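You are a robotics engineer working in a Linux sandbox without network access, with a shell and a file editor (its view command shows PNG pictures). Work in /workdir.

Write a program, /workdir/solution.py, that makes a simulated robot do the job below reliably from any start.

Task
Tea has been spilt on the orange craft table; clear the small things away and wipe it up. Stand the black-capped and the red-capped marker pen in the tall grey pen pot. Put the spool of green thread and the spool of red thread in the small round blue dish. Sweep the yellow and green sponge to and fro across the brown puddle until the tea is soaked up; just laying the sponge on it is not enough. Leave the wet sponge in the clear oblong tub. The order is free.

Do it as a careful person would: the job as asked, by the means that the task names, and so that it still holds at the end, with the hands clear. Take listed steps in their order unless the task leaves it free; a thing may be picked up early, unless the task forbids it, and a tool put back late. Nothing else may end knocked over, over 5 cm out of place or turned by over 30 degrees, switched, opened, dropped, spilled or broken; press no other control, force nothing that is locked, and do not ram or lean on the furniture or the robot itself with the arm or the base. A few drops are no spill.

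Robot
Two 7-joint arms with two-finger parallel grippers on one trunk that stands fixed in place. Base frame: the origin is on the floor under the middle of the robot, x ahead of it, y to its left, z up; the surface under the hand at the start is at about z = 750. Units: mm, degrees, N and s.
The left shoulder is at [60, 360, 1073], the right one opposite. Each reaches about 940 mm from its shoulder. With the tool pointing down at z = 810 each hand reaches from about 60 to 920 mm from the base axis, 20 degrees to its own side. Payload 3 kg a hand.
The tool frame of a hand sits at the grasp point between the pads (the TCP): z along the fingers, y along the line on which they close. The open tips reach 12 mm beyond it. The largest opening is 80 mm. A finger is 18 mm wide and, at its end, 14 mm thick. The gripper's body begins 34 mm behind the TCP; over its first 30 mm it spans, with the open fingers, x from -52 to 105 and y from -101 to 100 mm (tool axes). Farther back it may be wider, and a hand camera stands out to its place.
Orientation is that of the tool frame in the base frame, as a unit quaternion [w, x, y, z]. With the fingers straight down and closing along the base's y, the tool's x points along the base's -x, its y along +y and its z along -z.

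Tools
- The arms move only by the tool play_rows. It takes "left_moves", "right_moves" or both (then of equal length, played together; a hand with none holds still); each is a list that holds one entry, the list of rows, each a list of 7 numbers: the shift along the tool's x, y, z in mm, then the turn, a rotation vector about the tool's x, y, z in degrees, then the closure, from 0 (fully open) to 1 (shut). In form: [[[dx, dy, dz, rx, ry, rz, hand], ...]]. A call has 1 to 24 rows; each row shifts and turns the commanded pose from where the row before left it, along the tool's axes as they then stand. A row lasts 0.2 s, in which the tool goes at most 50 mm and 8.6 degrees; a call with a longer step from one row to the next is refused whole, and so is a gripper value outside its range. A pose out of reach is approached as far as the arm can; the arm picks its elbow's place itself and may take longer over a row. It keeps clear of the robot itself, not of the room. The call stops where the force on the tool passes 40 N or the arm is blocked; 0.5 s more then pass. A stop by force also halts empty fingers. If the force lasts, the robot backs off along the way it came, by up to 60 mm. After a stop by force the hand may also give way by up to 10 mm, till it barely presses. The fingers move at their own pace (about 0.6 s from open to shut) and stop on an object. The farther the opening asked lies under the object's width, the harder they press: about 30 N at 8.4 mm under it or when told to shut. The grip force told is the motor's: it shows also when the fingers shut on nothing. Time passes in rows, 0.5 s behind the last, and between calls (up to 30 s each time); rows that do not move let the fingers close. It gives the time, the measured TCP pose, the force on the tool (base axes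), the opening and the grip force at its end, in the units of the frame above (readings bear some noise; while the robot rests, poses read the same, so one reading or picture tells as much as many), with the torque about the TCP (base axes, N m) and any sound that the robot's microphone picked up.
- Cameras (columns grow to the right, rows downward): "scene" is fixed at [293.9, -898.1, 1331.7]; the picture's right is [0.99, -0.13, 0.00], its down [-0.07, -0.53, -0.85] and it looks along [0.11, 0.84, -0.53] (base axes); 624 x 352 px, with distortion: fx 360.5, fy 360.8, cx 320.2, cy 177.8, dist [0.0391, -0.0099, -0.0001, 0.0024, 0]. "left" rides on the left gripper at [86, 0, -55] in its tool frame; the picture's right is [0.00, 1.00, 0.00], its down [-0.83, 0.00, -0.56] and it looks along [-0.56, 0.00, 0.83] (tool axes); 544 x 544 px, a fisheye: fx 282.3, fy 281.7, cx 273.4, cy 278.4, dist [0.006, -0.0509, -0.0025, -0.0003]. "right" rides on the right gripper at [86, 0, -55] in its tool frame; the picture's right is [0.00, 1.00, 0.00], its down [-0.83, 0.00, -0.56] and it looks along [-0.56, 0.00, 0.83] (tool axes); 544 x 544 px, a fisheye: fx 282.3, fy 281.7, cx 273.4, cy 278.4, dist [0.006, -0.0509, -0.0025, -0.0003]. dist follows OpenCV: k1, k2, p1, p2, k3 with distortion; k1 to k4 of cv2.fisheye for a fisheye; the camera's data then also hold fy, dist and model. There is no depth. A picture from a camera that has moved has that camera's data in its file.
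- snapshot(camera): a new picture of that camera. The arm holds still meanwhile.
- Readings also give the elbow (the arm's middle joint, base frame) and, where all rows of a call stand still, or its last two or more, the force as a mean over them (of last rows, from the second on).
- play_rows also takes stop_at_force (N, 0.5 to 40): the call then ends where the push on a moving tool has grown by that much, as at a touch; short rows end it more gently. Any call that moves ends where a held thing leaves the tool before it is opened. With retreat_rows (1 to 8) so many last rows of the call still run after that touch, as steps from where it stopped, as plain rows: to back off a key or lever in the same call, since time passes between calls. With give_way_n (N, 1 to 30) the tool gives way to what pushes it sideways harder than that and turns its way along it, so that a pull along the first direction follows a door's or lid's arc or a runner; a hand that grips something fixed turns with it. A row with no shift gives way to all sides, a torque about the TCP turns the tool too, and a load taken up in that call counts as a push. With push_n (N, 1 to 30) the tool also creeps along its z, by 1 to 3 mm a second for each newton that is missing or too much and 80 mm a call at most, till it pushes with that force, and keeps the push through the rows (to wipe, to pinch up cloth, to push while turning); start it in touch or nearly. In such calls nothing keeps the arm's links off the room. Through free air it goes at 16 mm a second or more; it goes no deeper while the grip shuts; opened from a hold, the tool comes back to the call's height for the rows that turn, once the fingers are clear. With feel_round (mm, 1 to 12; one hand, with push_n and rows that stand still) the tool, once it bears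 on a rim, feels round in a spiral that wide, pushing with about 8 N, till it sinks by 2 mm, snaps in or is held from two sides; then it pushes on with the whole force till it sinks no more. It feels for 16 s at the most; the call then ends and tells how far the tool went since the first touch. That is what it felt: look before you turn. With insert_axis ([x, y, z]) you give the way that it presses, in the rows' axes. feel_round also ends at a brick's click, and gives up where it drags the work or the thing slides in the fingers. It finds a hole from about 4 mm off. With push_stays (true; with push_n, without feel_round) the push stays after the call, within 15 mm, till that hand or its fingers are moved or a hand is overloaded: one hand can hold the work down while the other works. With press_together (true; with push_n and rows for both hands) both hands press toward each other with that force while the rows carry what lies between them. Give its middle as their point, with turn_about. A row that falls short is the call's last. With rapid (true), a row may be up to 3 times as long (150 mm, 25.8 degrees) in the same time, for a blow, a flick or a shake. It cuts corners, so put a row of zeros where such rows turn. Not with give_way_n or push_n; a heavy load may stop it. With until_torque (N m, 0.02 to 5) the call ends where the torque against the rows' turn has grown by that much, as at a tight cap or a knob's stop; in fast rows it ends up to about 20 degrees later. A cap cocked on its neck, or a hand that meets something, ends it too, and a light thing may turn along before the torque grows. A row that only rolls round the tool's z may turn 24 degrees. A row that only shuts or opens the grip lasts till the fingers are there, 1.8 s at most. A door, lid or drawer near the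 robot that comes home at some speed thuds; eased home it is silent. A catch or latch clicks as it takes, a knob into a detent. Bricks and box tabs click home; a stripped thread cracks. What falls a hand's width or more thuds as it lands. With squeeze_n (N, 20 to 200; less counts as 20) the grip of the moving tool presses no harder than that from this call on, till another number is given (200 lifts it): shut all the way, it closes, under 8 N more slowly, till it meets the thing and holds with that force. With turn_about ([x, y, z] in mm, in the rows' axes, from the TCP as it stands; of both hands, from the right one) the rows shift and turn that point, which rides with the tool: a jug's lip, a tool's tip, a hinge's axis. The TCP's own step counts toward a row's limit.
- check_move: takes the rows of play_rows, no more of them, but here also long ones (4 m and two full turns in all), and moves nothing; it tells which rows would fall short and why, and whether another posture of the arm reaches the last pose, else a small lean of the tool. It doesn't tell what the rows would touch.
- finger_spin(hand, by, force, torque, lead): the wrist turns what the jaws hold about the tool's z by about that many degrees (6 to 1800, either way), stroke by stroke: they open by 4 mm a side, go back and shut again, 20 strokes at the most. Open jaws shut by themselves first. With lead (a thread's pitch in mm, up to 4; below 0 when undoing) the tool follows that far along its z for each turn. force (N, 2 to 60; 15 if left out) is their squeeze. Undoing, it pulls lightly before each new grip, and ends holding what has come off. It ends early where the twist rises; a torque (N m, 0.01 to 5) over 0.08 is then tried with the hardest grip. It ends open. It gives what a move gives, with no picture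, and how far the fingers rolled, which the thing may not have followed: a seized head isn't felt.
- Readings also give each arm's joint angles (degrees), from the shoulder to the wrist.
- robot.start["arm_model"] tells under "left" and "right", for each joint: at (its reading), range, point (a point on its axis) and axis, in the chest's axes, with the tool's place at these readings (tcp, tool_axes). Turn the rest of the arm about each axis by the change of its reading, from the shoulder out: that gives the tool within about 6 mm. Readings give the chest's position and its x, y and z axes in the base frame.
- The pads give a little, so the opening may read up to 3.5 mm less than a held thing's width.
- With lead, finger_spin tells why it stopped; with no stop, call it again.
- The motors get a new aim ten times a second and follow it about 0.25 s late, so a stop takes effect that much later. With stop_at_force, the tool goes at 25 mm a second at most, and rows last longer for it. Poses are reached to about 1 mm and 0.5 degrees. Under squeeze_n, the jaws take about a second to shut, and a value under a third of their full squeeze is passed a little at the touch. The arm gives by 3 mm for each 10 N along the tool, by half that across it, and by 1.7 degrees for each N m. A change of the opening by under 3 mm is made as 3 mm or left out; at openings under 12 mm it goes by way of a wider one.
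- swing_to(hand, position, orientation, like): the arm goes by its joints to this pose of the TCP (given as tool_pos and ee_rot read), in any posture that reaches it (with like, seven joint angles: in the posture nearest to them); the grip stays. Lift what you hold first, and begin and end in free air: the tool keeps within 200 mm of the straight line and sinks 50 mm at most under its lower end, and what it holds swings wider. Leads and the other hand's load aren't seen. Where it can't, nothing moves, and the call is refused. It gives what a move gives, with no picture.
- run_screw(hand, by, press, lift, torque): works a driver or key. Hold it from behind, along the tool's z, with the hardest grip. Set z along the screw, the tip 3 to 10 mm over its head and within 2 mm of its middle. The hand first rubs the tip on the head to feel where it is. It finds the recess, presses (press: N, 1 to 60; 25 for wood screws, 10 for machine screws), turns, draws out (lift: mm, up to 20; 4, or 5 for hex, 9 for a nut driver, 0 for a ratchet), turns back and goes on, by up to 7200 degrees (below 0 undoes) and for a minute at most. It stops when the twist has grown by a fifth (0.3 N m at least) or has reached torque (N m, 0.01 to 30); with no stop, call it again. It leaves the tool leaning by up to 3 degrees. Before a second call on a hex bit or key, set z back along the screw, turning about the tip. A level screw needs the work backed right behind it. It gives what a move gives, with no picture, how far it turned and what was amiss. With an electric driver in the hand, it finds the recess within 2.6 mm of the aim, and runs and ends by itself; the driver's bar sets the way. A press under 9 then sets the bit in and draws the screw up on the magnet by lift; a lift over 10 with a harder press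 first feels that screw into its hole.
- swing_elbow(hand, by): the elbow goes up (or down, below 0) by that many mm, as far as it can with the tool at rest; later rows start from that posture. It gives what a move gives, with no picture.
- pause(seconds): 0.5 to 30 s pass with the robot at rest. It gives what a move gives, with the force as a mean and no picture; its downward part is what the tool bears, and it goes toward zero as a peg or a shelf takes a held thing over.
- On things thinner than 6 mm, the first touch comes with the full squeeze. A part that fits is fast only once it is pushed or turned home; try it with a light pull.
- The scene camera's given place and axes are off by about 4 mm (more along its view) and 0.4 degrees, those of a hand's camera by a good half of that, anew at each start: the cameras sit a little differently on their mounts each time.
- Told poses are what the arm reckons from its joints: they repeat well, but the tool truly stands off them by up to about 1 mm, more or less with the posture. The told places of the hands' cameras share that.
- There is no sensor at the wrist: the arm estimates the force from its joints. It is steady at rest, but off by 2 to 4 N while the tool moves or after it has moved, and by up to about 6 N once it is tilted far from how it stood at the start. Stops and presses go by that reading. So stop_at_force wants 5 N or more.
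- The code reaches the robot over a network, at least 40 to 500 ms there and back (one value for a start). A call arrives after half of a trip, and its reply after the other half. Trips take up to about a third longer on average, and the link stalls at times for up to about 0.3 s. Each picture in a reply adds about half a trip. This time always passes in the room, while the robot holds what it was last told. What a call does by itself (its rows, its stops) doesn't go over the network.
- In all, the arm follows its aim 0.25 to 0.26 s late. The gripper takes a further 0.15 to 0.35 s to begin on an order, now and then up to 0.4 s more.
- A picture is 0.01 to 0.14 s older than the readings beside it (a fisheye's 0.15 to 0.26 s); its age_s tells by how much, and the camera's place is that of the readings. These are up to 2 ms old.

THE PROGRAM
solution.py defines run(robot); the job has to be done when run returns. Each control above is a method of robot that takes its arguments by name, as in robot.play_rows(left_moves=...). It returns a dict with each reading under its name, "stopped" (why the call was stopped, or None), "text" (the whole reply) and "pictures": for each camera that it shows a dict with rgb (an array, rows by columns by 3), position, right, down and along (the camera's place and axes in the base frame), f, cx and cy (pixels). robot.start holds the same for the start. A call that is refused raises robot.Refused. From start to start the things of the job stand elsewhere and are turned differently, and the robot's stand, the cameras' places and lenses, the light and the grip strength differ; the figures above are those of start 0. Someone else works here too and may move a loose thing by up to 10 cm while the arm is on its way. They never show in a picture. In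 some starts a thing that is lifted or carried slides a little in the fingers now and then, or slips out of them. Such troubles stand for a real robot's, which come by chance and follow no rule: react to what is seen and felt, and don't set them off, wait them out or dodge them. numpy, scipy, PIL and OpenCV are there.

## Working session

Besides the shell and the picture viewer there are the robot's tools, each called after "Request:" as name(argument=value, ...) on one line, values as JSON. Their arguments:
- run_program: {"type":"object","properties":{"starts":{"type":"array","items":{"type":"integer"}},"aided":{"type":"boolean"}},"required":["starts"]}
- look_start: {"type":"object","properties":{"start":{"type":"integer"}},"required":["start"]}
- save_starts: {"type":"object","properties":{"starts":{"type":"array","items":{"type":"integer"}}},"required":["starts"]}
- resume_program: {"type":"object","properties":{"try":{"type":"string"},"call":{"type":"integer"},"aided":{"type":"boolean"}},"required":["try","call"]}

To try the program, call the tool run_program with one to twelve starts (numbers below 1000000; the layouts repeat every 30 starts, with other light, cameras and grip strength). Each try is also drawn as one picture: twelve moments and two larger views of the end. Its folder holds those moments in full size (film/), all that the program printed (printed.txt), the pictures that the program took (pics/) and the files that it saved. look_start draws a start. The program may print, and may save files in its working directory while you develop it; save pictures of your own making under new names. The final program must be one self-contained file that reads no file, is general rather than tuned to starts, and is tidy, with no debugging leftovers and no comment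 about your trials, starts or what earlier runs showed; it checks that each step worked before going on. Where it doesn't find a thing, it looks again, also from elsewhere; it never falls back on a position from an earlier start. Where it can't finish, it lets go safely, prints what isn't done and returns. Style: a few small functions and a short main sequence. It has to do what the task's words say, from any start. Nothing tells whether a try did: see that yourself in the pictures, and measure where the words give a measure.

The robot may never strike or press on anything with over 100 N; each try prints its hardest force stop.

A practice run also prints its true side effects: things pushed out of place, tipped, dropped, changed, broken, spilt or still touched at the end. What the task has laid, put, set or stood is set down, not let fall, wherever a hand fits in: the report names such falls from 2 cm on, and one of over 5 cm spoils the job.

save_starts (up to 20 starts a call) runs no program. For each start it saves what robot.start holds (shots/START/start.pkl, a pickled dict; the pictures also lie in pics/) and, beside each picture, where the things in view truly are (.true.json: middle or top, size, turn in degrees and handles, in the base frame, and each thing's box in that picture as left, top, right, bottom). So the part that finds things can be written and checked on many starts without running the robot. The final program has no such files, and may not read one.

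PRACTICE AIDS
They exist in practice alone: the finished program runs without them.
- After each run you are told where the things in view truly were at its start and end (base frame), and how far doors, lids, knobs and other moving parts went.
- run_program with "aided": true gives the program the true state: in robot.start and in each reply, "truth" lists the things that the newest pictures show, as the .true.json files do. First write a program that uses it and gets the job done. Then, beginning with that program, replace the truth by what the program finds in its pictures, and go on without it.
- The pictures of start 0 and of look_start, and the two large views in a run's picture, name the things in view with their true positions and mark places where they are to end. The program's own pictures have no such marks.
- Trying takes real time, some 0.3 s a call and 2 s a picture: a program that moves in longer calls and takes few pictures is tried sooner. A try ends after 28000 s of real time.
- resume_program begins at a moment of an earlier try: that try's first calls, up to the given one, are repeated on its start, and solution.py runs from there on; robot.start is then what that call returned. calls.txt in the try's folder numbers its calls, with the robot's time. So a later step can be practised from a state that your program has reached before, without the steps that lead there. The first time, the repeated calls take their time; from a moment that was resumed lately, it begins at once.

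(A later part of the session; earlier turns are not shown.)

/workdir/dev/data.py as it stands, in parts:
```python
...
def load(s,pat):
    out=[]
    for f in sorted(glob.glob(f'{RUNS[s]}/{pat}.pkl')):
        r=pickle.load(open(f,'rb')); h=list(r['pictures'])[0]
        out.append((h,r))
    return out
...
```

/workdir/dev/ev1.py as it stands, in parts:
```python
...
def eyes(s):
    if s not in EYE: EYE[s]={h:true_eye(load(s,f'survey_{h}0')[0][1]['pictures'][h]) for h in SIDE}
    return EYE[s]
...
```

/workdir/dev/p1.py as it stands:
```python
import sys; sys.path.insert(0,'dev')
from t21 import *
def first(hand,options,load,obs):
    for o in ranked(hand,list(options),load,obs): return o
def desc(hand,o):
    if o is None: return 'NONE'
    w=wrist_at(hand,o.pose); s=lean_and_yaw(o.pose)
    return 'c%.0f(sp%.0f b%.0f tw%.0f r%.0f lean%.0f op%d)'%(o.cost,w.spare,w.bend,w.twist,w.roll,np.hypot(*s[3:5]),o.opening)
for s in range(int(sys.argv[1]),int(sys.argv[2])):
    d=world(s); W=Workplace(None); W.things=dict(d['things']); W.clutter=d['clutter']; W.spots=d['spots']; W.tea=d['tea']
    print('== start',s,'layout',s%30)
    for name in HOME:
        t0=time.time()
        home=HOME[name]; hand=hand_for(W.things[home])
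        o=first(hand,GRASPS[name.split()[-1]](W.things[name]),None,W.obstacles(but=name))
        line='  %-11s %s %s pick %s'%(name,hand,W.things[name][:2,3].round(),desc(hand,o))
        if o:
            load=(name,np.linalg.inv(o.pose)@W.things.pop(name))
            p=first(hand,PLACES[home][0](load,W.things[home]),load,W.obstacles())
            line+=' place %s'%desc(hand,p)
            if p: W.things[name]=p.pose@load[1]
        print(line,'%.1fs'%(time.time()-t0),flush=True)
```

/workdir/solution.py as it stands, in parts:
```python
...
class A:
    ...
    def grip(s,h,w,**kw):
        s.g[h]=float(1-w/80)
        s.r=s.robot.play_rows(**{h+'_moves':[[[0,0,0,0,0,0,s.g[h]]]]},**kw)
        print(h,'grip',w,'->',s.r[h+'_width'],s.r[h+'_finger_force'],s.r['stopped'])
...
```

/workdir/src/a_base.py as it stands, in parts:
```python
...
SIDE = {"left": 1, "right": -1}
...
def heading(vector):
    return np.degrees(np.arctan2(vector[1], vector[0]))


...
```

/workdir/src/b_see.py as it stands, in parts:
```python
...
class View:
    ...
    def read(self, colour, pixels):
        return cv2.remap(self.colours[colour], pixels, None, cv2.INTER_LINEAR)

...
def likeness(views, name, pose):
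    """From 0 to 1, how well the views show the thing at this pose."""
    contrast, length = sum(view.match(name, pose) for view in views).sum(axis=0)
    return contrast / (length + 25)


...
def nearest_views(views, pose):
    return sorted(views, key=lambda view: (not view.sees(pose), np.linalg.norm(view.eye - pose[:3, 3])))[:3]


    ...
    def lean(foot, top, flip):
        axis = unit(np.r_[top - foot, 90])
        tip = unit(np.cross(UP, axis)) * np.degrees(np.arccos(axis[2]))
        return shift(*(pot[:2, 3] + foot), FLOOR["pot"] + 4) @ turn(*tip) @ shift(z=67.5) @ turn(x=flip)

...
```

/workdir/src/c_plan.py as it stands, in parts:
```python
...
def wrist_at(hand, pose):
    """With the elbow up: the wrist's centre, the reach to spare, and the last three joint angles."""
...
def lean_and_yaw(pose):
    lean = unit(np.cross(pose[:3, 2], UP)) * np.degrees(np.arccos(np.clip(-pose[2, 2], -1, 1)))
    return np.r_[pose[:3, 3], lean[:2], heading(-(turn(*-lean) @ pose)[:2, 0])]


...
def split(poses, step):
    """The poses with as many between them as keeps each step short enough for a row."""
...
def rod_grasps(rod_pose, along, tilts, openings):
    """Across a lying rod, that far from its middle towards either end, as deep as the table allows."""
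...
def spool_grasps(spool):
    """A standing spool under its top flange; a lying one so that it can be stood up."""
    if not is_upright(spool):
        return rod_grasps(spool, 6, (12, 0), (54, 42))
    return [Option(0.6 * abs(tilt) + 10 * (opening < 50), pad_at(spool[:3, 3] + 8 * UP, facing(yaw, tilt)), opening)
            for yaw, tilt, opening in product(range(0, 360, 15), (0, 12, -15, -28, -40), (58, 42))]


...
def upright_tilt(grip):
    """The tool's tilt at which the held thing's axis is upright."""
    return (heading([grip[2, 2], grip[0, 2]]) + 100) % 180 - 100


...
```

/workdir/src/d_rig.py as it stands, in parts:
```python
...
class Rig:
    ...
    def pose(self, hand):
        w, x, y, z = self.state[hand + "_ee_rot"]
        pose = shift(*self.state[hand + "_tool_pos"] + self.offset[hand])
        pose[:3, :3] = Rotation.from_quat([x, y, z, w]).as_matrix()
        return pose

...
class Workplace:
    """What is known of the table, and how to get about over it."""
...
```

View /workdir/view/m.png

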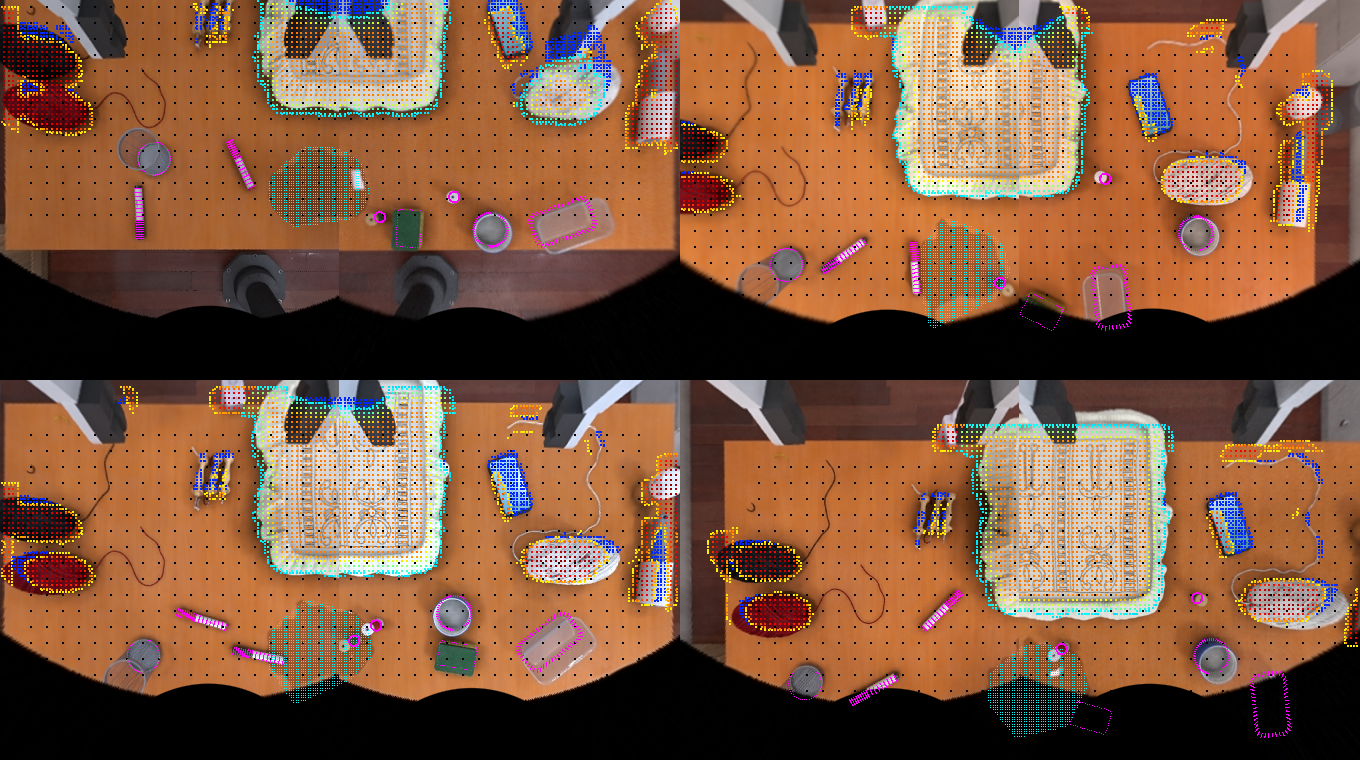

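```bash
cd /workdir && python3 - <<'EOF'
import re
p='src/c_plan.py'; s=open(p).read()
s=s.replace('''    """The tool's tilt at which the held thing's axis is upright."""
    return (heading([grip[2, 2], grip[0, 2]]) + 100) % 180 - 100''','''    """The tool's tilt at which the held thing's axis is upright, with its longer part down."""
    down = grip[:3, 2] * np.sign(grip[:3, 2] @ (grip[:3, 3] + (-4, 0, 22)))
    return heading([down[2], down[0]])''')
s=s.replace("rod_grasps(spool, 6, (12, 0), (54, 42))","rod_grasps(spool, -6, (12, 0), (54, 42))")
s=s.replace("(0, 12, -15, -28, -40), (58, 42))]","(0, -15, -28, -40), (58, 42))]")
open(p,'w').write(s)
EOF
cat > dev/trace.py <<'EOF'


# ================= development trace (not part of the program)
import pickle as _pk, time as _tm, functools as _ft
_TN={'pot':'pen pot','dish':'dish for yarn ends','tub':'plastic tub','sponge':'sponge','black pen':'marker pen','red pen':'marker pen','green spool':'thread spool','red spool':'thread spool'}
_S={'n':0,'pic':0,'truth':{}, 'depth':0}
def _p(*a): print('  '*_S['depth']+' '.join(str(x) for x in a),flush=True)
def _ps(pose):
    if pose is None: return 'None'
    s=lean_and_yaw(pose) if pose[2,2]<0.3 else None
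    return '(%.0f,%.0f,%.0f)'%tuple(pose[:3,3])+(' lean(%.0f,%.0f) yaw%.0f'%tuple(s[3:]) if s is not None else '')
def _ts(pose): return '(%.1f,%.1f,%.1f) z[%.2f,%.2f,%.2f]'%(*pose[:3,3],*pose[:3,2])
class _Robot:
    def __init__(s,robot):
        s.r=robot; s.Refused=robot.Refused; s.start=robot.start
        if not all(h in s.start.get('pictures',{}) for h in SIDE):
            s.start=dict(robot.start); s.start.update(s.pause(seconds=0.5))
            s.start['pictures']={h:s.snapshot(camera=h)['pictures'][h] for h in SIDE}
    def __getattr__(s,name):
        def call(**kw):
            r=getattr(s.r,name)(**kw); _S['n']+=1
            if name=='snapshot':
                _S['pic']+=1
                _S['last']=dict(picture=r['pictures'][kw['camera']],hand=kw['camera'],truth=r.get('truth'))
                for t in r.get('truth') or []: _S['truth'].setdefault(t['name'],[]).append((_S['pic'],t))
            if name=='check_move' and 'fall short' in r['text']: _p('check:',r['text'][:230].replace('\n',' '))
            if r.get('stopped'): _p('STOPPED',r['stopped'])
            if name=='play_rows':
                m=[l for l in r['text'].split('\n') if 'sound' in l.lower() or 'heard' in l.lower()]
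                if m: _p('SOUND',m)
            return r
        return call
def _wrap(owner,name,after=None,before=None):
    f=owner[name] if isinstance(owner,dict) else getattr(owner,name)
    @_ft.wraps(f)
    def g(*a,**k):
        if before: _p(before(*a,**k)); _S['depth']+=1
        try: r=f(*a,**k)
        except Setback as e:
            _p('!!',name,repr(e)); raise
        finally:
            if before: _S['depth']-=1
        if after:
            t=after(r,*a,**k)
            if t: _p(t)
        return r
    if isinstance(owner,dict): owner[name]=g
    else: setattr(owner,name,g)
def _mv(r,rig,hand,poses,*a,**k):
    st=rig.state; P=rig.pose(hand); w=wrist_at(hand,P); q=st[hand+'_joint angles']
    return '#%d t%.0f %s move%s n%d -> %s err%.1f %s F%s w%.1f/%.1f q5-7 %s model b%.0f r%.0f sp%.0f'%(_S['n'],st['clock'],hand[0],k or '',len(poses),_ps(P),np.linalg.norm(P[:3,3]-poses[-1][:3,3]),'ok' if r else 'SHORT of '+_ps(poses[-1]),np.round(st[hand+'_ft_force']).astype(int),st[hand+'_width'],st[hand+'_finger_force'],np.round(q[4:]).astype(int),w.bend,w.roll,w.spare)
_wrap(Rig,'move',_mv)
_wrap(Rig,'set_fingers',lambda r,rig,hand,o:'#%d fingers %s -> w%.1f f%.1f'%(_S['n'],o,rig.state[hand+'_width'],rig.state[hand+'_finger_force']))
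def _lk(r,rig,hand,*a,**k):
    d=_S['last']; d.update(width=rig.state[hand+'_width'],eye=rig.eyes[hand],load=rig.load[hand],things=dict(_S['place'].things),call=_S['n'])
    _pk.dump(d,open('look%03d.pkl'%_S['pic'],'wb'))
    return '#%d look %d %s'%(_S['n'],_S['pic'],hand)
_wrap(Rig,'look',_lk)
def _hp(r,view,name,grip):
    if r is None: return 'held %s NOT SEEN L%.2f'%(name,likeness([view],name,view.tool@grip))
    return 'held %s: %s tilt%.1f -> %s tilt%.1f L%.2f'%(name,grip[:3,3].round(1),upright_tilt(grip),r[:3,3].round(1),upright_tilt(r),likeness([view],name,view.tool@r))
_wrap(globals(),'held_pose',_hp)
def _fd(r,place,views,name,*a,**k):
    if not r: return 'find %s: NONE'%name
    P=place.things[name]; e=''
    c=[t for n,t in _S['truth'].get(_TN[name],[]) if n>_S['pic']-len(views)]
    if c:
        t=min(c,key=lambda t:np.linalg.norm(np.array(t['centre'])[:2]-P[:2,3])); e='err %s'%(P[:3,3]-t['centre']).round(1)
    return 'find %s: %s L%.2f %s'%(name,_ts(P),likeness(nearest_views(views,P),name,P),e)
_wrap(Workplace,'find',_fd)
_wrap(Workplace,'best_option',lambda r,*a,**k:'option c%.0f %s op%d'%(r[0].cost,_ps(r[0].pose),r[0].opening))
_wrap(globals(),'tea_spots',lambda r,*a,**k:'tea %d spots %s'%(len(r[0]),(r[0].min(0),r[0].max(0)) if len(r[0]) else ''))
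for _n in ('survey','inspect','glance'): _wrap(Workplace,_n,before=lambda self,*a,_n=_n,**k:'%s %s'%(_n,[x for x in a if isinstance(x,str)]))
for _n in ('pick','let_down','set_aside','put_away','recover','sweep_tea','wipe_up'): _wrap(globals(),_n,before=lambda *a,_n=_n,**k:'%s %s  (call %d, cpu %.0f)'%(_n.upper(),[x for x in a if isinstance(x,str)],_S['n'],_tm.process_time()))
_init=Workplace.__init__
def _init2(self,*a,**k): _init(self,*a,**k); _S['place']=self
Workplace.__init__=_init2
_run=run
def run(robot):
    _run(_Robot(robot))
    _p('calls',_S['n'],'pictures',_S['pic'],'cpu %.0f'%_tm.process_time())
EOF
cat > dev/build.sh <<'EOF'
#!/bin/bash
cd /workdir
cat src/a_base.py src/b_see.py src/c_plan.py src/d_rig.py src/e_job.py > solution.py
if [ "$1" != clean ]; then cat dev/trace.py >> solution.py; [ -n "$1" ] && cat "$1" >> solution.py; fi
python3 -c "import ast;ast.parse(open('/workdir/solution.py').read())" && wc -l solution.py
EOF
chmod +x dev/build.sh; cp solution.py dev/explore.py; dev/build.sh; export OMP_NUM_THREADS=1 OPENBLAS_NUM_THREADS=1; python3 dev/p1.py 40 70 > /tmp/p1.txt; cat /tmp/p1.txt | grep -E "==|NONE|c1[0-9][0-9]\(.*place|c[5-9][0-9]\(.*place|lean(17|6) op46" | grep -B1 -v ==
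```

```text
1168 solution.py
== start 43 layout 13
  black pen   left [710. 205.] pick c12(sp26 b73 tw4 r11 lean17 op46) place c4(sp44 b99 tw43 r-139 lean59 op30) 0.3s
== start 44 layout 14
  sponge      right [754. -75.] pick c102(sp83 b37 tw4 r-70 lean7 op80) place c35(sp139 b89 tw0 r-0 lean47 op76) 0.1s
== start 45 layout 15
  red pen     left [838. 317.] pick c44(sp86 b36 tw1 r-173 lean6 op46) place c33(sp212 b91 tw68 r-155 lean81 op30) 0.7s
== start 46 layout 16
  red pen     left [810. 220.] pick c13(sp21 b62 tw19 r69 lean17 op46) place c34(sp93 b95 tw55 r-142 lean70 op30) 0.5s
== start 47 layout 17
  black pen   left [861. 405.] pick c44(sp63 b40 tw0 r-178 lean6 op46) place c10(sp44 b87 tw81 r-131 lean81 op30) 0.3s
--
== start 51 layout 21
  red pen     left [736. 480.] pick c21(sp46 b57 tw1 r-7 lean6 op46) place c34(sp68 b101 tw66 r-139 lean81 op30) 0.6s
--
== start 53 layout 23
  red pen     left [785. 306.] pick c33(sp6 b69 tw1 r-9 lean6 op46) place c33(sp269 b92 tw59 r-162 lean81 op30) 0.9s
== start 54 layout 24
  sponge      right [ 460. -294.] pick c85(sp376 b19 tw5 r-80 lean7 op80) place c36(sp180 b82 tw18 r14 lean47 op76) 0.1s
--
== start 58 layout 28
  black pen   left [689.  87.] pick c28(sp177 b24 tw2 r-168 lean6 op46) place c10(sp51 b103 tw65 r-137 lean81 op30) 0.3s
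== start 59 layout 29
  red pen     left [782. 451.] pick c24(sp82 b43 tw9 r92 lean6 op46) place c34(sp157 b87 tw78 r-148 lean81 op30) 0.5s
--
== start 62 layout 2
  black pen   left [618. 501.] pick c92(sp278 b12 tw36 r-160 lean11 op46) place c5(sp31 b97 tw60 r-131 lean70 op30) 0.3s
  red pen     left [735. 247.] pick c12(sp23 b72 tw9 r27 lean17 op46) place c50(sp189 b51 tw117 r-149 lean70 op30) 0.5s
== start 63 layout 3
  red pen     left [752. 340.] pick c17(sp48 b56 tw3 r-27 lean6 op46) place c61(sp173 b61 tw124 r-154 lean81 op30) 0.4s
== start 64 layout 4
  sponge      right [ 427. -208.] pick c72(sp370 b20 tw3 r-96 lean7 op80) place c36(sp191 b83 tw5 r4 lean47 op76) 0.0s
== start 65 layout 5
  black pen   left [849. 349.] pick c17(sp68 b40 tw5 r-147 lean6 op46) place c10(sp76 b95 tw71 r-139 lean81 op30) 0.3s
--
== start 67 layout 7
  red pen     left [570. 194.] pick c13(sp163 b50 tw9 r-16 lean17 op46) place c33(sp372 b75 tw71 r-163 lean70 op30) 0.8s
  sponge      right [ 304. -179.] pick c78(sp432 b33 tw28 r-10 lean25 op80) place c46(sp254 b80 tw30 r-15 lean58 op76) 0.1s
== start 68 layout 8
  red pen     left [782. 531.] pick c42(sp29 b58 tw6 r-59 lean6 op46) place c33(sp107 b85 tw82 r-141 lean81 op30) 0.5s
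  green spool right [ 931. -325.] pick c67(sp8 b30 tw2 r-176 lean28 op58) place c70(sp33 b72 tw26 r50 lean28 op33) 0.2s
== start 69 layout 9
  red pen     left [775. 308.] pick c12(sp24 b68 tw15 r47 lean17 op46) place c34(sp159 b63 tw93 r-142 lean70 op30) 0.5s
```

Request:
run_program(starts=[40], aided=true)

```text
start 40: the program ran to its end; ended at 4655 s after 1867 calls; force stops 0; side effects: none; picture: runs/011_start40/film.png
truly, at the start (base frame, mm): marker pen middle [753.0, 502.0, 759.0], turned -120.0 degrees; pen pot middle [622.0, 655.0, 799.0], turned 18.0 degrees; marker pen middle [595.0, 259.0, 759.0], turned 8.0 degrees; thread spool middle [662.0, -52.0, 771.0], turned 79.0 degrees; dish for yarn ends middle [604.0, -510.0, 773.0], turned 167.0 degrees; thread spool middle [640.0, -115.0, 771.0], turned 45.0 degrees; sponge middle [742.0, -70.0, 766.0]; plastic tub middle [610.0, -359.0, 780.0], turned 6.0 degrees
truly, at the end (base frame, mm): marker pen middle [621.0, 631.0, 818.0], turned -132.0 degrees; pen pot middle [618.0, 644.0, 799.0], turned 14.0 degrees; marker pen middle [628.0, 648.0, 816.0], turned -38.0 degrees; thread spool middle [564.0, -514.0, 772.0], turned 54.0 degrees; dish for yarn ends middle [565.0, -512.0, 773.0], turned 170.0 degrees; thread spool middle [576.0, -72.0, 764.0], turned 124.0 degrees; sponge middle [649.0, -30.0, 766.0]; plastic tub middle [610.0, -359.0, 780.0], turned 6.0 degrees
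p158
      #1849 fingers 80 -> w79.6 f0.0
      #1850 t4603 r move{'step': 20} n1 -> (622,-46,840) lean(0,-0) yaw30 err0.7 ok F[-1  0  2] w79.6/0.1 q5-7 [-23  42  14] model b40 r-1 sp164
  #1851 t4608 r move n12 -> (482,-481,1100) lean(0,10) yaw0 err1.9 ok F[0 0 2] w79.6/0.0 q5-7 [  1  76 -17] model b76 r-14 sp260
  survey []
    #1852 t4613 l move n9 -> (560,170,1101) lean(-0,10) yaw0 err1.5 ok F[ 0  4 -1] w80.0/0.1 q5-7 [ 72 123 -27] model b78 r19 sp178
    #1853 look 378 left
    #1854 t4616 l move n6 -> (701,330,1079) lean(-0,10) yaw-0 err1.2 ok F[ 0  3 -3] w80.0/0.1 q5-7 [ 74 116 -33] model b83 r2 sp86
    #1855 look 379 left
    #1856 t4620 l move n7 -> (479,479,1100) lean(0,10) yaw0 err0.9 ok F[ 0  3 -1] w80.0/0.1 q5-7 [ 58 113 -68] model b76 r-14 sp263
    #1857 look 380 left
    #1858 t4622 l move n3 -> (480,479,1100) lean(-0,10) yaw0 err1.0 ok F[ 0  4 -1] w80.0/0.1 q5-7 [ 58 114 -68] model b76 r-14 sp263
    #1859 t4626 r move n9 -> (560,-170,1099) lean(-0,10) yaw-0 err0.8 ok F[-2 -2  0] w79.6/0.1 q5-7 [ 2 77 20] model b78 r19 sp179
    #1860 look 381 right
    #1861 t4629 r move n6 -> (700,-330,1080) lean(-0,10) yaw0 err0.4 ok F[-2 -1  2] w79.6/0.1 q5-7 [-10  83   9] model b83 r2 sp88
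    #1862 look 382 right
    #1863 t4633 r move n7 -> (480,-479,1099) lean(-0,10) yaw-0 err1.0 ok F[-2  0  2] w79.6/0.1 q5-7 [  1  76 -17] model b76 r-14 sp263
    #1864 look 383 right
    #1865 t4635 r move n3 -> (480,-479,1100) lean(0,10) yaw0 err0.7 ok F[-2  0  2] w79.6/0.1 q5-7 [  2  76 -18] model b76 r-14 sp261
    find pot: (617.9,643.4,799.0) z[0.00,0.00,1.00] L0.68 err [-0.1 -0.6  0. ]
    find dish: (564.2,-512.6,773.0) z[0.00,0.00,1.00] L0.80 err [-0.8 -0.6  0. ]
    find tub: (609.4,-360.2,780.5) z[0.00,0.00,1.00] L0.84 err [-0.6 -1.2  0.5]
    find black pen: NONE
    find red pen: NONE
    find green spool: (564.0,-517.4,771.7) z[-0.80,0.60,0.00] L0.46 err [-0.  -3.4 -0.3]
    find red spool: (575.6,-73.0,764.0) z[0.81,0.58,0.00] L0.58 err [-0.4 -1.   0. ]
    find sponge: (647.8,-31.8,766.0) z[0.00,0.00,1.00] L0.68 err [-1.2 -1.8  0. ]
#1866 t4653 l move n3 -> (480,480,1100) lean(0,10) yaw0 err0.5 ok F[-1  3 -1] w80.0/0.3 q5-7 [ 57 113 -68] model b76 r-14 sp263
#1867 t4654 r move n3 -> (480,-480,1100) lean(0,10) yaw0 err0.4 ok F[-2 -1  2] w79.6/0.2 q5-7 [  2  75 -18] model b75 r-14 sp264
not done: the black pen is not seen in the pot; the red spool is not seen in the dish; the sponge is not seen in the tub; tea is left
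calls 1867 pictures 383 cpu 934
```

```bash
cd /workdir; head -150 runs/011_start40/printed.txt | cut -c1-200; du -sh runs/011_start40
```

```text
survey []
  #1 t3 l move n5 -> (560,170,1100) lean(0,10) yaw-0 err0.4 ok F[-1  2 -1] w80.0/0.1 q5-7 [ 3 77 19] model b78 r19 sp178
  #2 look 1 left
  #3 t6 l move n6 -> (700,330,1080) lean(0,10) yaw-0 err0.3 ok F[ 0  1 -1] w80.0/0.1 q5-7 [-1 83  3] model b83 r2 sp88
  #4 look 2 left
  #5 t10 l move n7 -> (479,479,1100) lean(-0,10) yaw0 err1.0 ok F[-1  0  0] w80.0/0.1 q5-7 [ -4  76 -13] model b76 r-14 sp262
  #6 look 3 left
  #7 t12 l move n3 -> (480,479,1100) lean(0,10) yaw-0 err0.6 ok F[-2  0  1] w80.0/0.0 q5-7 [ -4  76 -13] model b75 r-14 sp264
  #8 t14 r move n3 -> (559,-170,1101) lean(0,10) yaw0 err1.0 ok F[1 1 0] w80.0/0.0 q5-7 [ 3 77 19] model b77 r19 sp179
  #9 look 4 right
  #10 t17 r move n6 -> (700,-330,1080) lean(0,10) yaw0 err0.6 ok F[0 1 1] w80.0/0.0 q5-7 [ 1 83  2] model b83 r2 sp88
  #11 look 5 right
  #12 t20 r move n7 -> (481,-480,1102) lean(-0,10) yaw-0 err1.8 ok F[ 0  1 -2] w80.0/0.0 q5-7 [ -5  76 -12] model b76 r-14 sp260
  #13 look 6 right
  #14 t22 r move n3 -> (480,-480,1100) lean(0,10) yaw0 err0.2 ok F[ 1  0 -2] w80.0/0.2 q5-7 [ -4  76 -12] model b76 r-14 sp263
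  find pot: (621.0,654.9,799.0) z[0.00,0.00,1.00] L0.75 err [-1.  -0.1  0. ]
  find dish: (603.2,-510.4,773.0) z[0.00,0.00,1.00] L0.89 err [-0.8 -0.4  0. ]
  find tub: (609.2,-360.2,780.5) z[0.00,0.00,1.00] L0.85 err [-0.8 -1.2  0.5]
  find black pen: (752.8,501.0,759.0) z[-0.51,-0.86,0.00] L0.78 err [-0.2 -1.   0. ]
  find red pen: (594.8,258.8,759.0) z[0.99,0.13,0.00] L0.83 err [-0.2 -0.2  0. ]
  find green spool: (660.9,-53.2,771.5) z[0.00,0.00,1.00] L0.81 err [-1.1 -1.2  0.5]
  find red spool: (639.2,-115.9,771.5) z[0.00,0.00,1.00] L0.84 err [-0.8 -0.9  0.5]
  find sponge: (740.5,-71.3,766.0) z[0.00,0.00,1.00] L0.73 err [-1.5 -1.3  0. ]
PUT_AWAY ['black pen']  (call 14, cpu 19)
  #15 t41 r move n3 -> (480,-480,1100) lean(0,10) yaw0 err0.2 ok F[ 1  0 -2] w80.0/0.0 q5-7 [ -4  76 -12] model b76 r-14 sp263
  PICK ['left', 'black pen']  (call 15, cpu 19)
    option c22 (729,461,767) lean(34,-20) yaw-121 op46
    #17 t47 l move n9 -> (729,460,871) lean(34,-20) yaw-121 err1.1 ok F[-2 -2 -3] w80.0/0.1 q5-7 [-65  31 -70] model b34 r-66 sp170
    glance ['left', 'black pen']
      #18 look 7 left
      find black pen: (756.2,501.9,759.0) z[-0.51,-0.86,0.00] L0.81 err [ 3.2 -0.1  0. ]
    option c4 (732,461,767) lean(34,-20) yaw-121 op46
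    #20 t49 l move n3 -> (732,462,871) lean(34,-20) yaw-121 err0.3 ok F[-2 -2 -4] w80.0/0.0 q5-7 [-65  31 -70] model b33 r-67 sp168
    #21 t54 l move{'stop_at_force': 10} n1 -> (732,462,767) lean(34,-21) yaw-121 err0.8 ok F[-2 -1 -2] w46.0/0.0 q5-7 [-72  26 -58] model b31 r-53 sp141
    #23 fingers 0 -> w19.5 f23.0
    #24 t58 l move{'step': 20} n1 -> (732,462,797) lean(35,-21) yaw-121 err0.6 ok F[-1 -1 -3] w19.5/22.8 q5-7 [-70  27 -61] model b32 r-57 sp150
  option c16 (618,650,867) lean(-31,18) yaw-120 op30
  #26 t63 l move n9 -> (617,650,1017) lean(-31,18) yaw-120 err0.7 ok F[0 1 0] w19.5/22.8 q5-7 [   5  104 -147] model b106 r-153 sp42
  glance ['left', 'pot']
    held black pen NOT SEEN L0.18
    #27 look 8 left
    find pot: (622.6,654.6,799.0) z[0.00,0.00,1.00] L0.76 err [ 0.6 -0.4  0. ]
  option c2 (620,649,867) lean(-31,18) yaw-120 op30
  #29 t66 l move n3 -> (620,649,1018) lean(-31,18) yaw-120 err0.9 ok F[-1  1 -1] w19.5/23.3 q5-7 [   5  105 -147] model b106 r-153 sp41
  LET_DOWN ['left']  (call 29, cpu 20)
    #30 t72 l move{'stop_at_force': 10} n1 -> (620,649,877) lean(-31,18) yaw-120 err0.8 ok F[0 1 1] w19.5/22.7 q5-7 [   3   90 -150] model b91 r-157 sp59
    #31 t75 l move{'step': 1.5, 'stop_at_force': 6} n1 -> (619,649,866) lean(-32,18) yaw-120 err2.0 ok F[-1  1  6] w19.5/23.1 q5-7 [   3   90 -150] model b91 r-157 sp56
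    #33 fingers 30 -> w30.4 f0.0
    #34 t79 l move{'step': 20} n1 -> (620,649,924) lean(-32,18) yaw-120 err2.1 ok F[0 1 0] w30.4/0.0 q5-7 [   4   95 -149] model b96 r-156 sp54
  inspect ['black pen']
    #36 t86 l move n10 -> (658,673,948) lean(-7,13) yaw28 err0.8 ok F[-1  1  0] w30.4/0.1 q5-7 [ 6 79 -3] model b79 r0 sp69
    #37 look 9 left
    find pot: (622.3,653.6,799.0) z[0.00,0.00,1.00] L0.71 err [ 0.3 -1.4  0. ]
    find black pen: NONE
    #38 t91 l move n5 -> (622,655,950) lean(-15,3) yaw77 err1.0 ok F[-1  0 -1] w30.4/0.0 q5-7 [19 68 36] model b67 r41 sp127
    #39 look 10 left
    find pot: (622.8,653.0,799.0) z[0.00,0.00,1.00] L0.79 err [ 0.8 -2.   0. ]
    find black pen: NONE
    #40 t96 l move n7 -> (623,654,950) lean(6,14) yaw-22 err0.9 ok F[ 0  0 -1] w30.4/0.2 q5-7 [ -9  67 -43] model b67 r-41 sp126
    #41 look 11 left
    find pot: (622.2,654.3,799.0) z[0.00,0.00,1.00] L0.74 err [ 0.2 -0.7  0. ]
    find black pen: NONE
inspect ['black pen']
  #42 t100 l move n5 -> (657,673,948) lean(-7,13) yaw28 err1.1 ok F[-1 -1  1] w30.4/0.0 q5-7 [ 6 79 -3] model b78 r0 sp70
  #43 look 12 left
  find pot: (622.3,653.5,799.0) z[0.00,0.00,1.00] L0.70 err [ 0.3 -1.5  0. ]
  find black pen: NONE
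  #44 t105 l move n5 -> (622,654,950) lean(-15,3) yaw78 err1.3 ok F[0 0 0] w30.4/0.0 q5-7 [20 69 36] model b67 r41 sp126
  #45 look 13 left
  find pot: (622.8,652.9,799.0) z[0.00,0.00,1.00] L0.79 err [ 0.8 -2.1  0. ]
  find black pen: NONE
  #46 t110 l move n7 -> (622,654,948) lean(5,14) yaw-22 err0.9 ok F[ 0  0 -1] w30.4/0.1 q5-7 [ -8  66 -44] model b67 r-42 sp128
  #47 look 14 left
  find pot: (622.3,654.4,799.0) z[0.00,0.00,1.00] L0.73 err [ 0.3 -0.6  0. ]
  find black pen: NONE
survey []
  #49 t118 l move n13 -> (560,169,1098) lean(0,10) yaw0 err2.5 ok F[-1  1 -2] w30.4/0.1 q5-7 [ 3 77 19] model b77 r19 sp179
  #50 look 15 left
  #51 t122 l move n6 -> (701,330,1080) lean(0,10) yaw0 err0.7 ok F[-1  1  1] w30.4/0.0 q5-7 [-1 83  4] model b83 r3 sp87
  #52 look 16 left
  #53 t125 l move n7 -> (480,481,1099) lean(-0,10) yaw-0 err1.0 ok F[ 0  1 -1] w30.4/0.0 q5-7 [ -4  76 -14] model b76 r-14 sp262
  #54 look 17 left
  #55 t127 l move n3 -> (480,480,1100) lean(-0,10) yaw-0 err0.3 ok F[ 0  1 -1] w30.4/0.0 q5-7 [ -4  76 -13] model b76 r-14 sp263
  #56 t132 r move n9 -> (560,-170,1098) lean(-0,10) yaw0 err1.9 ok F[-1  0  0] w80.0/0.0 q5-7 [ 3 77 19] model b77 r19 sp179
  #57 look 18 right
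  #58 t135 r move n6 -> (700,-330,1080) lean(-0,10) yaw0 err0.5 ok F[-1  1  1] w80.0/0.0 q5-7 [-1 83  3] model b83 r2 sp87
  #59 look 19 right
  #60 t139 r move n7 -> (480,-479,1099) lean(0,10) yaw0 err1.2 ok F[-1  0  1] w80.0/0.0 q5-7 [ -4  76 -13] model b76 r-14 sp262
  #61 look 20 right
  #62 t140 r move n3 -> (480,-480,1101) lean(0,10) yaw-0 err0.6 ok F[-1  0  1] w80.0/0.1 q5-7 [ -4  76 -13] model b76 r-14 sp261
  find pot: (620.8,654.5,799.0) z[0.00,0.00,1.00] L0.74 err [-1.2 -0.5  0. ]
  find dish: (603.5,-510.6,773.0) z[0.00,0.00,1.00] L0.90 err [-0.5 -0.6  0. ]
  find tub: (609.4,-360.3,780.5) z[0.00,0.00,1.00] L0.85 err [-0.6 -1.3  0.5]
  find black pen: NONE
  find red pen: (594.5,258.8,759.0) z[0.99,0.13,0.00] L0.83 err [-0.5 -0.2  0. ]
  find green spool: (660.7,-53.0,771.5) z[0.00,0.00,1.00] L0.81 err [-1.3 -1.   0.5]
  find red spool: (639.2,-115.9,771.5) z[0.00,0.00,1.00] L0.84 err [-0.8 -0.9  0.5]
  find sponge: (740.3,-71.6,766.0) z[0.00,0.00,1.00] L0.70 err [-1.7 -1.6  0. ]
inspect ['black pen']
  #63 t160 l move n7 -> (655,673,949) lean(-7,13) yaw28 err0.9 ok F[0 1 0] w30.4/0.2 q5-7 [ 6 79 -4] model b79 r-0 sp70
  #64 look 21 left
  find pot: (622.1,653.2,799.0) z[0.00,0.00,1.00] L0.70 err [ 0.1 -1.8  0. ]
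  find black pen: NONE
  #65 t164 l move n5 -> (621,654,949) lean(-15,3) yaw78 err0.8 ok F[-1  1 -1] w30.4/0.1 q5-7 [20 68 36] model b66 r41 sp129
  #66 look 22 left
  find pot: (622.8,652.9,799.0) z[0.00,0.00,1.00] L0.80 err [ 0.8 -2.1  0. ]
  find black pen: NONE
  #67 t170 l move n8 -> (622,654,949) lean(5,14) yaw-22 err0.8 ok F[-1  1  0] w30.4/0.1 q5-7 [ -8  66 -44] model b67 r-41 sp127
  #68 look 23 left
  find pot: (621.9,654.2,799.0) z[0.00,0.00,1.00] L0.74 err [-0.1 -0.8  0. ]
  find black pen: NONE
survey []
  #70 t179 l move n14 -> (379,140,1028) lean(0,10) yaw0 err1.9 ok F[ 0  1 -1] w30.4/0.0 q5-7 [13 65 23] model b64 r30 sp344
  #71 look 24 left
  #72 t182 l move n9 -> (659,89,1031) lean(0,10) yaw-0 err1.3 ok F[ 0  0 -1] w30.4/0.0 q5-7 [-4 77 27] model b77 r22 sp91
  #73 look 25 left
  #74 t186 l move n14 -> (641,601,1030) lean(-0,10) yaw-0 err1.6 ok F[-1  1  0] w30.4/0.0 q5-7 [ -5  74 -20] model b74 r-20 sp118
  #75 look 26 left
  #76 t189 l move n8 -> (400,560,1031) lean(0,10) yaw-0 err1.2 ok F[-1  2 -2] w30.4/0.0 q5-7 [ -6  65 -26] model b65 r-26 sp337
  #77 look 27 left
  #78 t192 l move n4 -> (480,480,1100) lean(0,10) yaw0 err0.6 ok F[-1  1 -1] w30.4/0.0 q5-7 [ -1  76 -15] model b76 r-14 sp262
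  #79 t196 r move n10 -> (379,-140,1031) lean(0,10) yaw0 err1.4 ok F[-1  1  0] w80.0/0.0 q5-7 [14 65 22] model b64 r29 sp347
  #80 look 28 right
  #81 t199 r move n9 -> (660,-89,1029) lean(-0,10) yaw0 err1.5 ok F[ 1  1 -2] w80.0/0.0 q5-7 [-4 77 27] model b78 r22 sp89
  #82 look 29 right
  #83 t204 r move n14 -> (639,-600,1031) lean(-0,10) yaw0 err1.4 ok F[-2  0 -1] w80.0/0.0 q5-7 [ -4  74 -20] model b74 r-20 sp119
  #84 look 30 right
  #85 t207 r move n8 -> (399,-559,1030) lean(-0,10) yaw0 err1.1 ok F[0 1 0] w80.0/0.1 q5-7 [ -6  64 -26] model b64 r-26 sp339
  #86 look 31 right
  #87 t209 r move n4 -> (480,-480,1100) lean(0,10) yaw-0 err0.4 ok F[-1  0 -1] w80.0/0.1 q5-7 [ -1  75 -16] model b75 r-14 sp264
  find pot: (621.9,653.9,799.0) z[0.00,0.00,1.00] L0.69 err [-0.1 -1.1  0. ]
  find dish: (603.7,-510.3,773.0) z[0.00,0.00,1.00] L0.87 err [-0.3 -0.3  0. ]
  find tub: (610.1,-360.5,780.5) z[0.00,0.00,1.00] L0.74 err [ 0.1 -1.5  0.5]
  find black pen: NONE
  find red pen: (594.6,258.7,759.0) z[0.99,0.13,0.00] L0.80 err [-0.4 -0.3  0. ]
  find green spool: (661.8,-53.0,771.5) z[0.00,0.00,1.00] L0.81 err [-0.2 -1.   0.5]
  find red spool: (639.6,-116.0,771.5) z[0.00,0.00,1.00] L0.83 err [-0.4 -1.   0.5]
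  find sponge: (740.5,-71.2,766.0) z[0.00,0.00,1.00] L0.70 err [-1.5 -1.2  0. ]
inspect ['black pen']
  #88 t234 l move n7 -> (658,672,949) lean(-7,13) yaw28 err0.9 ok F[-1  1  0] w30.4/0.0 q5-7 [ 1 79 -1] model b79 r-0 sp69
  #89 look 32 left
  find pot: (622.4,653.5,799.0) z[0.00,0.00,1.00] L0.71 err [ 0.4 -1.5  0. ]
  find black pen: NONE
  #90 t239 l move n5 -> (622,653,949) lean(-14,3) yaw78 err0.6 ok F[ 1  0 -1] w30.4/0.0 q5-7 [15 67 40] model b67 r42 sp128
  #91 look 33 left
  find pot: (622.9,652.9,799.0) z[0.00,0.00,1.00] L0.80 err [ 0.9 -2.1  0. ]
  find black pen: NONE
  #92 t245 l move n7 -> (622,654,949) lean(6,14) yaw-22 err0.4 ok F[0 0 0] w30.4/0.1 q5-7 [-14  66 -40] model b66 r-41 sp129
  #93 look 34 left
  find pot: (621.9,654.4,799.0) z[0.00,0.00,1.00] L0.75 err [-0.1 -0.6  0. ]
481M	runs/011_start40
```

View /workdir/runs/011_start40/film.png

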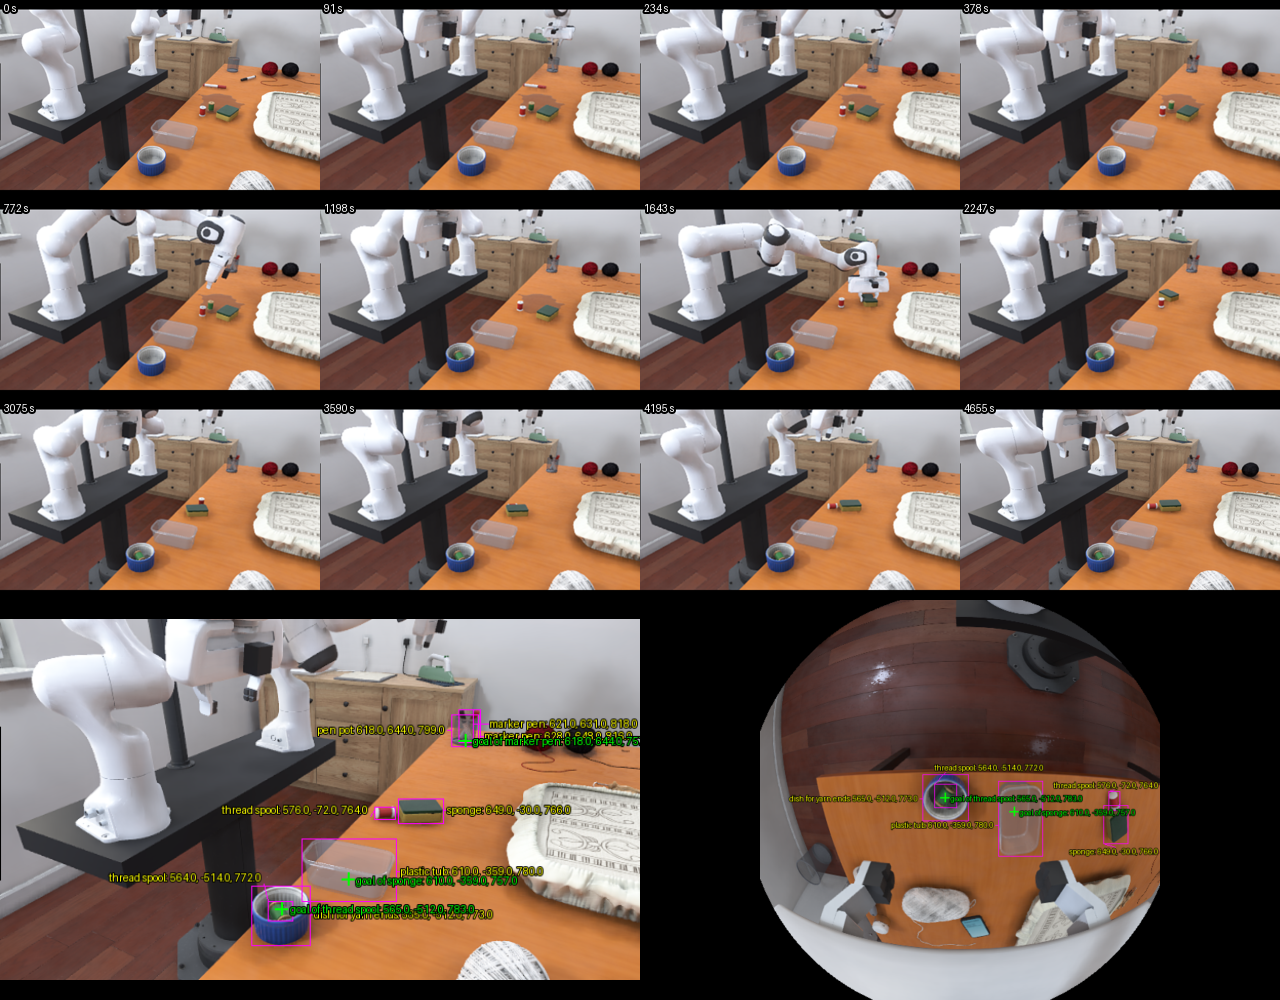

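```bash
cd /workdir && python3 - <<'EOF'
import glob,os,pickle,re
fs=sorted(glob.glob('runs/011_start40/look*.pkl'))
calls=open('runs/011_start40/calls.txt').read().split('\n')
print(calls[:6])
t0=os.path.getmtime(fs[0])
for f in fs[::20]:
    d=pickle.load(open(f,'rb')); print(f,round(os.path.getmtime(f)-t0),d['call'])
EOF
grep -nE "^ {0,2}(PUT_AWAY|RECOVER|WIPE_UP|SWEEP|PICK|SET_ASIDE|tea |!!|trying)" runs/011_start40/printed.txt | cut -c1-160 | head -90; df -h /workdir | tail -1
```

```text
['1 2.7 s play_rows', '2 2.9 s snapshot', '3 6.0 s play_rows', '4 6.2 s snapshot', '5 9.7 s play_rows', '6 10.0 s snapshot']
runs/011_start40/look001.pkl 0 2
runs/011_start40/look021.pkl 375 64
runs/011_start40/look041.pkl 776 135
runs/011_start40/look061.pkl 1223 221
runs/011_start40/look081.pkl 1524 304
runs/011_start40/look101.pkl 1884 406
runs/011_start40/look121.pkl 2164 480
runs/011_start40/look141.pkl 3084 638
runs/011_start40/look161.pkl 3910 814
runs/011_start40/look181.pkl 5668 1096
runs/011_start40/look201.pkl 5938 1176
runs/011_start40/look221.pkl 6238 1257
runs/011_start40/look241.pkl 6578 1338
runs/011_start40/look261.pkl 6747 1384
runs/011_start40/look281.pkl 6982 1455
runs/011_start40/look301.pkl 7267 1531
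runs/011_start40/look321.pkl 7526 1602
runs/011_start40/look341.pkl 7900 1691
runs/011_start40/look361.pkl 8191 1779
runs/011_start40/look381.pkl 8510 1860
24:PUT_AWAY ['black pen']  (call 14, cpu 19)
26:  PICK ['left', 'black pen']  (call 15, cpu 19)
152:PUT_AWAY ['red pen']  (call 93, cpu 73)
154:  PICK ['left', 'red pen']  (call 94, cpu 73)
184:PUT_AWAY ['green spool']  (call 115, cpu 77)
186:  PICK ['right', 'green spool']  (call 116, cpu 77)
198:  !! put_away Setback('the fingers missed the green spool')
199:RECOVER []  (call 126, cpu 78)
200:trying again: the fingers missed the green spool
227:PUT_AWAY ['green spool']  (call 143, cpu 106)
229:  PICK ['right', 'green spool']  (call 144, cpu 106)
241:  !! put_away Setback('the fingers missed the green spool')
242:RECOVER []  (call 154, cpu 107)
243:trying again: the fingers missed the green spool
270:PUT_AWAY ['green spool']  (call 171, cpu 130)
272:  PICK ['right', 'green spool']  (call 172, cpu 130)
284:  !! put_away Setback('the fingers missed the green spool')
285:RECOVER []  (call 183, cpu 131)
286:trying again: the fingers missed the green spool
313:PUT_AWAY ['green spool']  (call 201, cpu 154)
315:  PICK ['right', 'green spool']  (call 202, cpu 154)
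327:  !! put_away Setback('the fingers missed the green spool')
328:RECOVER []  (call 213, cpu 155)
329:trying again: the fingers missed the green spool
356:PUT_AWAY ['green spool']  (call 231, cpu 175)
358:  PICK ['right', 'green spool']  (call 232, cpu 175)
370:  !! put_away Setback('the fingers missed the green spool')
371:RECOVER []  (call 243, cpu 175)
372:trying again: the fingers missed the green spool
399:PUT_AWAY ['green spool']  (call 261, cpu 195)
401:  PICK ['right', 'green spool']  (call 262, cpu 195)
413:  !! put_away Setback('the fingers missed the green spool')
414:RECOVER []  (call 273, cpu 196)
415:trying again: the fingers missed the green spool
442:PUT_AWAY ['green spool']  (call 291, cpu 213)
444:  PICK ['right', 'green spool']  (call 292, cpu 213)
474:PUT_AWAY ['red spool']  (call 313, cpu 216)
476:  PICK ['right', 'red spool']  (call 314, cpu 216)
487:  !! best_option OutOfReach('the right hand has no way there')
488:  !! put_away OutOfReach('the right hand has no way there')
489:RECOVER []  (call 323, cpu 217)
490:trying again: the right hand has no way there
493:  SET_ASIDE ['right']  (call 325, cpu 217)
527:PUT_AWAY ['red spool']  (call 348, cpu 235)
529:  PICK ['right', 'red spool']  (call 349, cpu 235)
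540:  !! best_option OutOfReach('the right hand has no way there')
541:  !! put_away OutOfReach('the right hand has no way there')
542:RECOVER []  (call 358, cpu 237)
543:trying again: the right hand has no way there
546:  SET_ASIDE ['right']  (call 360, cpu 237)
580:PUT_AWAY ['red spool']  (call 383, cpu 258)
582:  PICK ['right', 'red spool']  (call 384, cpu 258)
593:  !! best_option OutOfReach('the right hand has no way there')
594:  !! put_away OutOfReach('the right hand has no way there')
595:RECOVER []  (call 393, cpu 260)
596:trying again: the right hand has no way there
599:  SET_ASIDE ['right']  (call 395, cpu 260)
633:PUT_AWAY ['red spool']  (call 418, cpu 279)
635:  PICK ['right', 'red spool']  (call 419, cpu 279)
647:  !! put_away Setback('the fingers missed the red spool')
648:RECOVER []  (call 429, cpu 280)
649:trying again: the fingers missed the red spool
676:PUT_AWAY ['red spool']  (call 446, cpu 298)
678:  PICK ['right', 'red spool']  (call 447, cpu 298)
689:  !! best_option OutOfReach('the right hand has no way there')
690:  !! put_away OutOfReach('the right hand has no way there')
691:RECOVER []  (call 456, cpu 300)
692:trying again: the right hand has no way there
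695:  SET_ASIDE ['right']  (call 458, cpu 300)
731:PUT_AWAY ['red spool']  (call 481, cpu 326)
733:  PICK ['right', 'red spool']  (call 482, cpu 326)
745:  !! put_away Setback('the fingers missed the red spool')
746:RECOVER []  (call 492, cpu 327)
747:trying again: the fingers missed the red spool
774:PUT_AWAY ['red spool']  (call 509, cpu 356)
776:  PICK ['right', 'red spool']  (call 510, cpu 356)
787:  !! best_option OutOfReach('the right hand has no way there')
788:  !! put_away OutOfReach('the right hand has no way there')
789:RECOVER []  (call 519, cpu 358)
790:trying again: the right hand has no way there
793:  SET_ASIDE ['right']  (call 521, cpu 358)
827:WIPE_UP []  (call 544, cpu 384)
834:  tea 1159 spots (array([582., -84.]), array([792., 174.]))
835:  PICK ['right', 'sponge']  (call 550, cpu 385)
846:  SWEEP_TEA ['right']  (call 559, cpu 386)
899:  SET_ASIDE ['right']  (call 634, cpu 394)
904:  RECOVER []  (call 635, cpu 396)
905:trying again: the right hand has no way there
913:trying again: the right hand has no way there
920:trying again: the right hand has no way there
/dev/vda        252G  2.8G   79G   4% /
```

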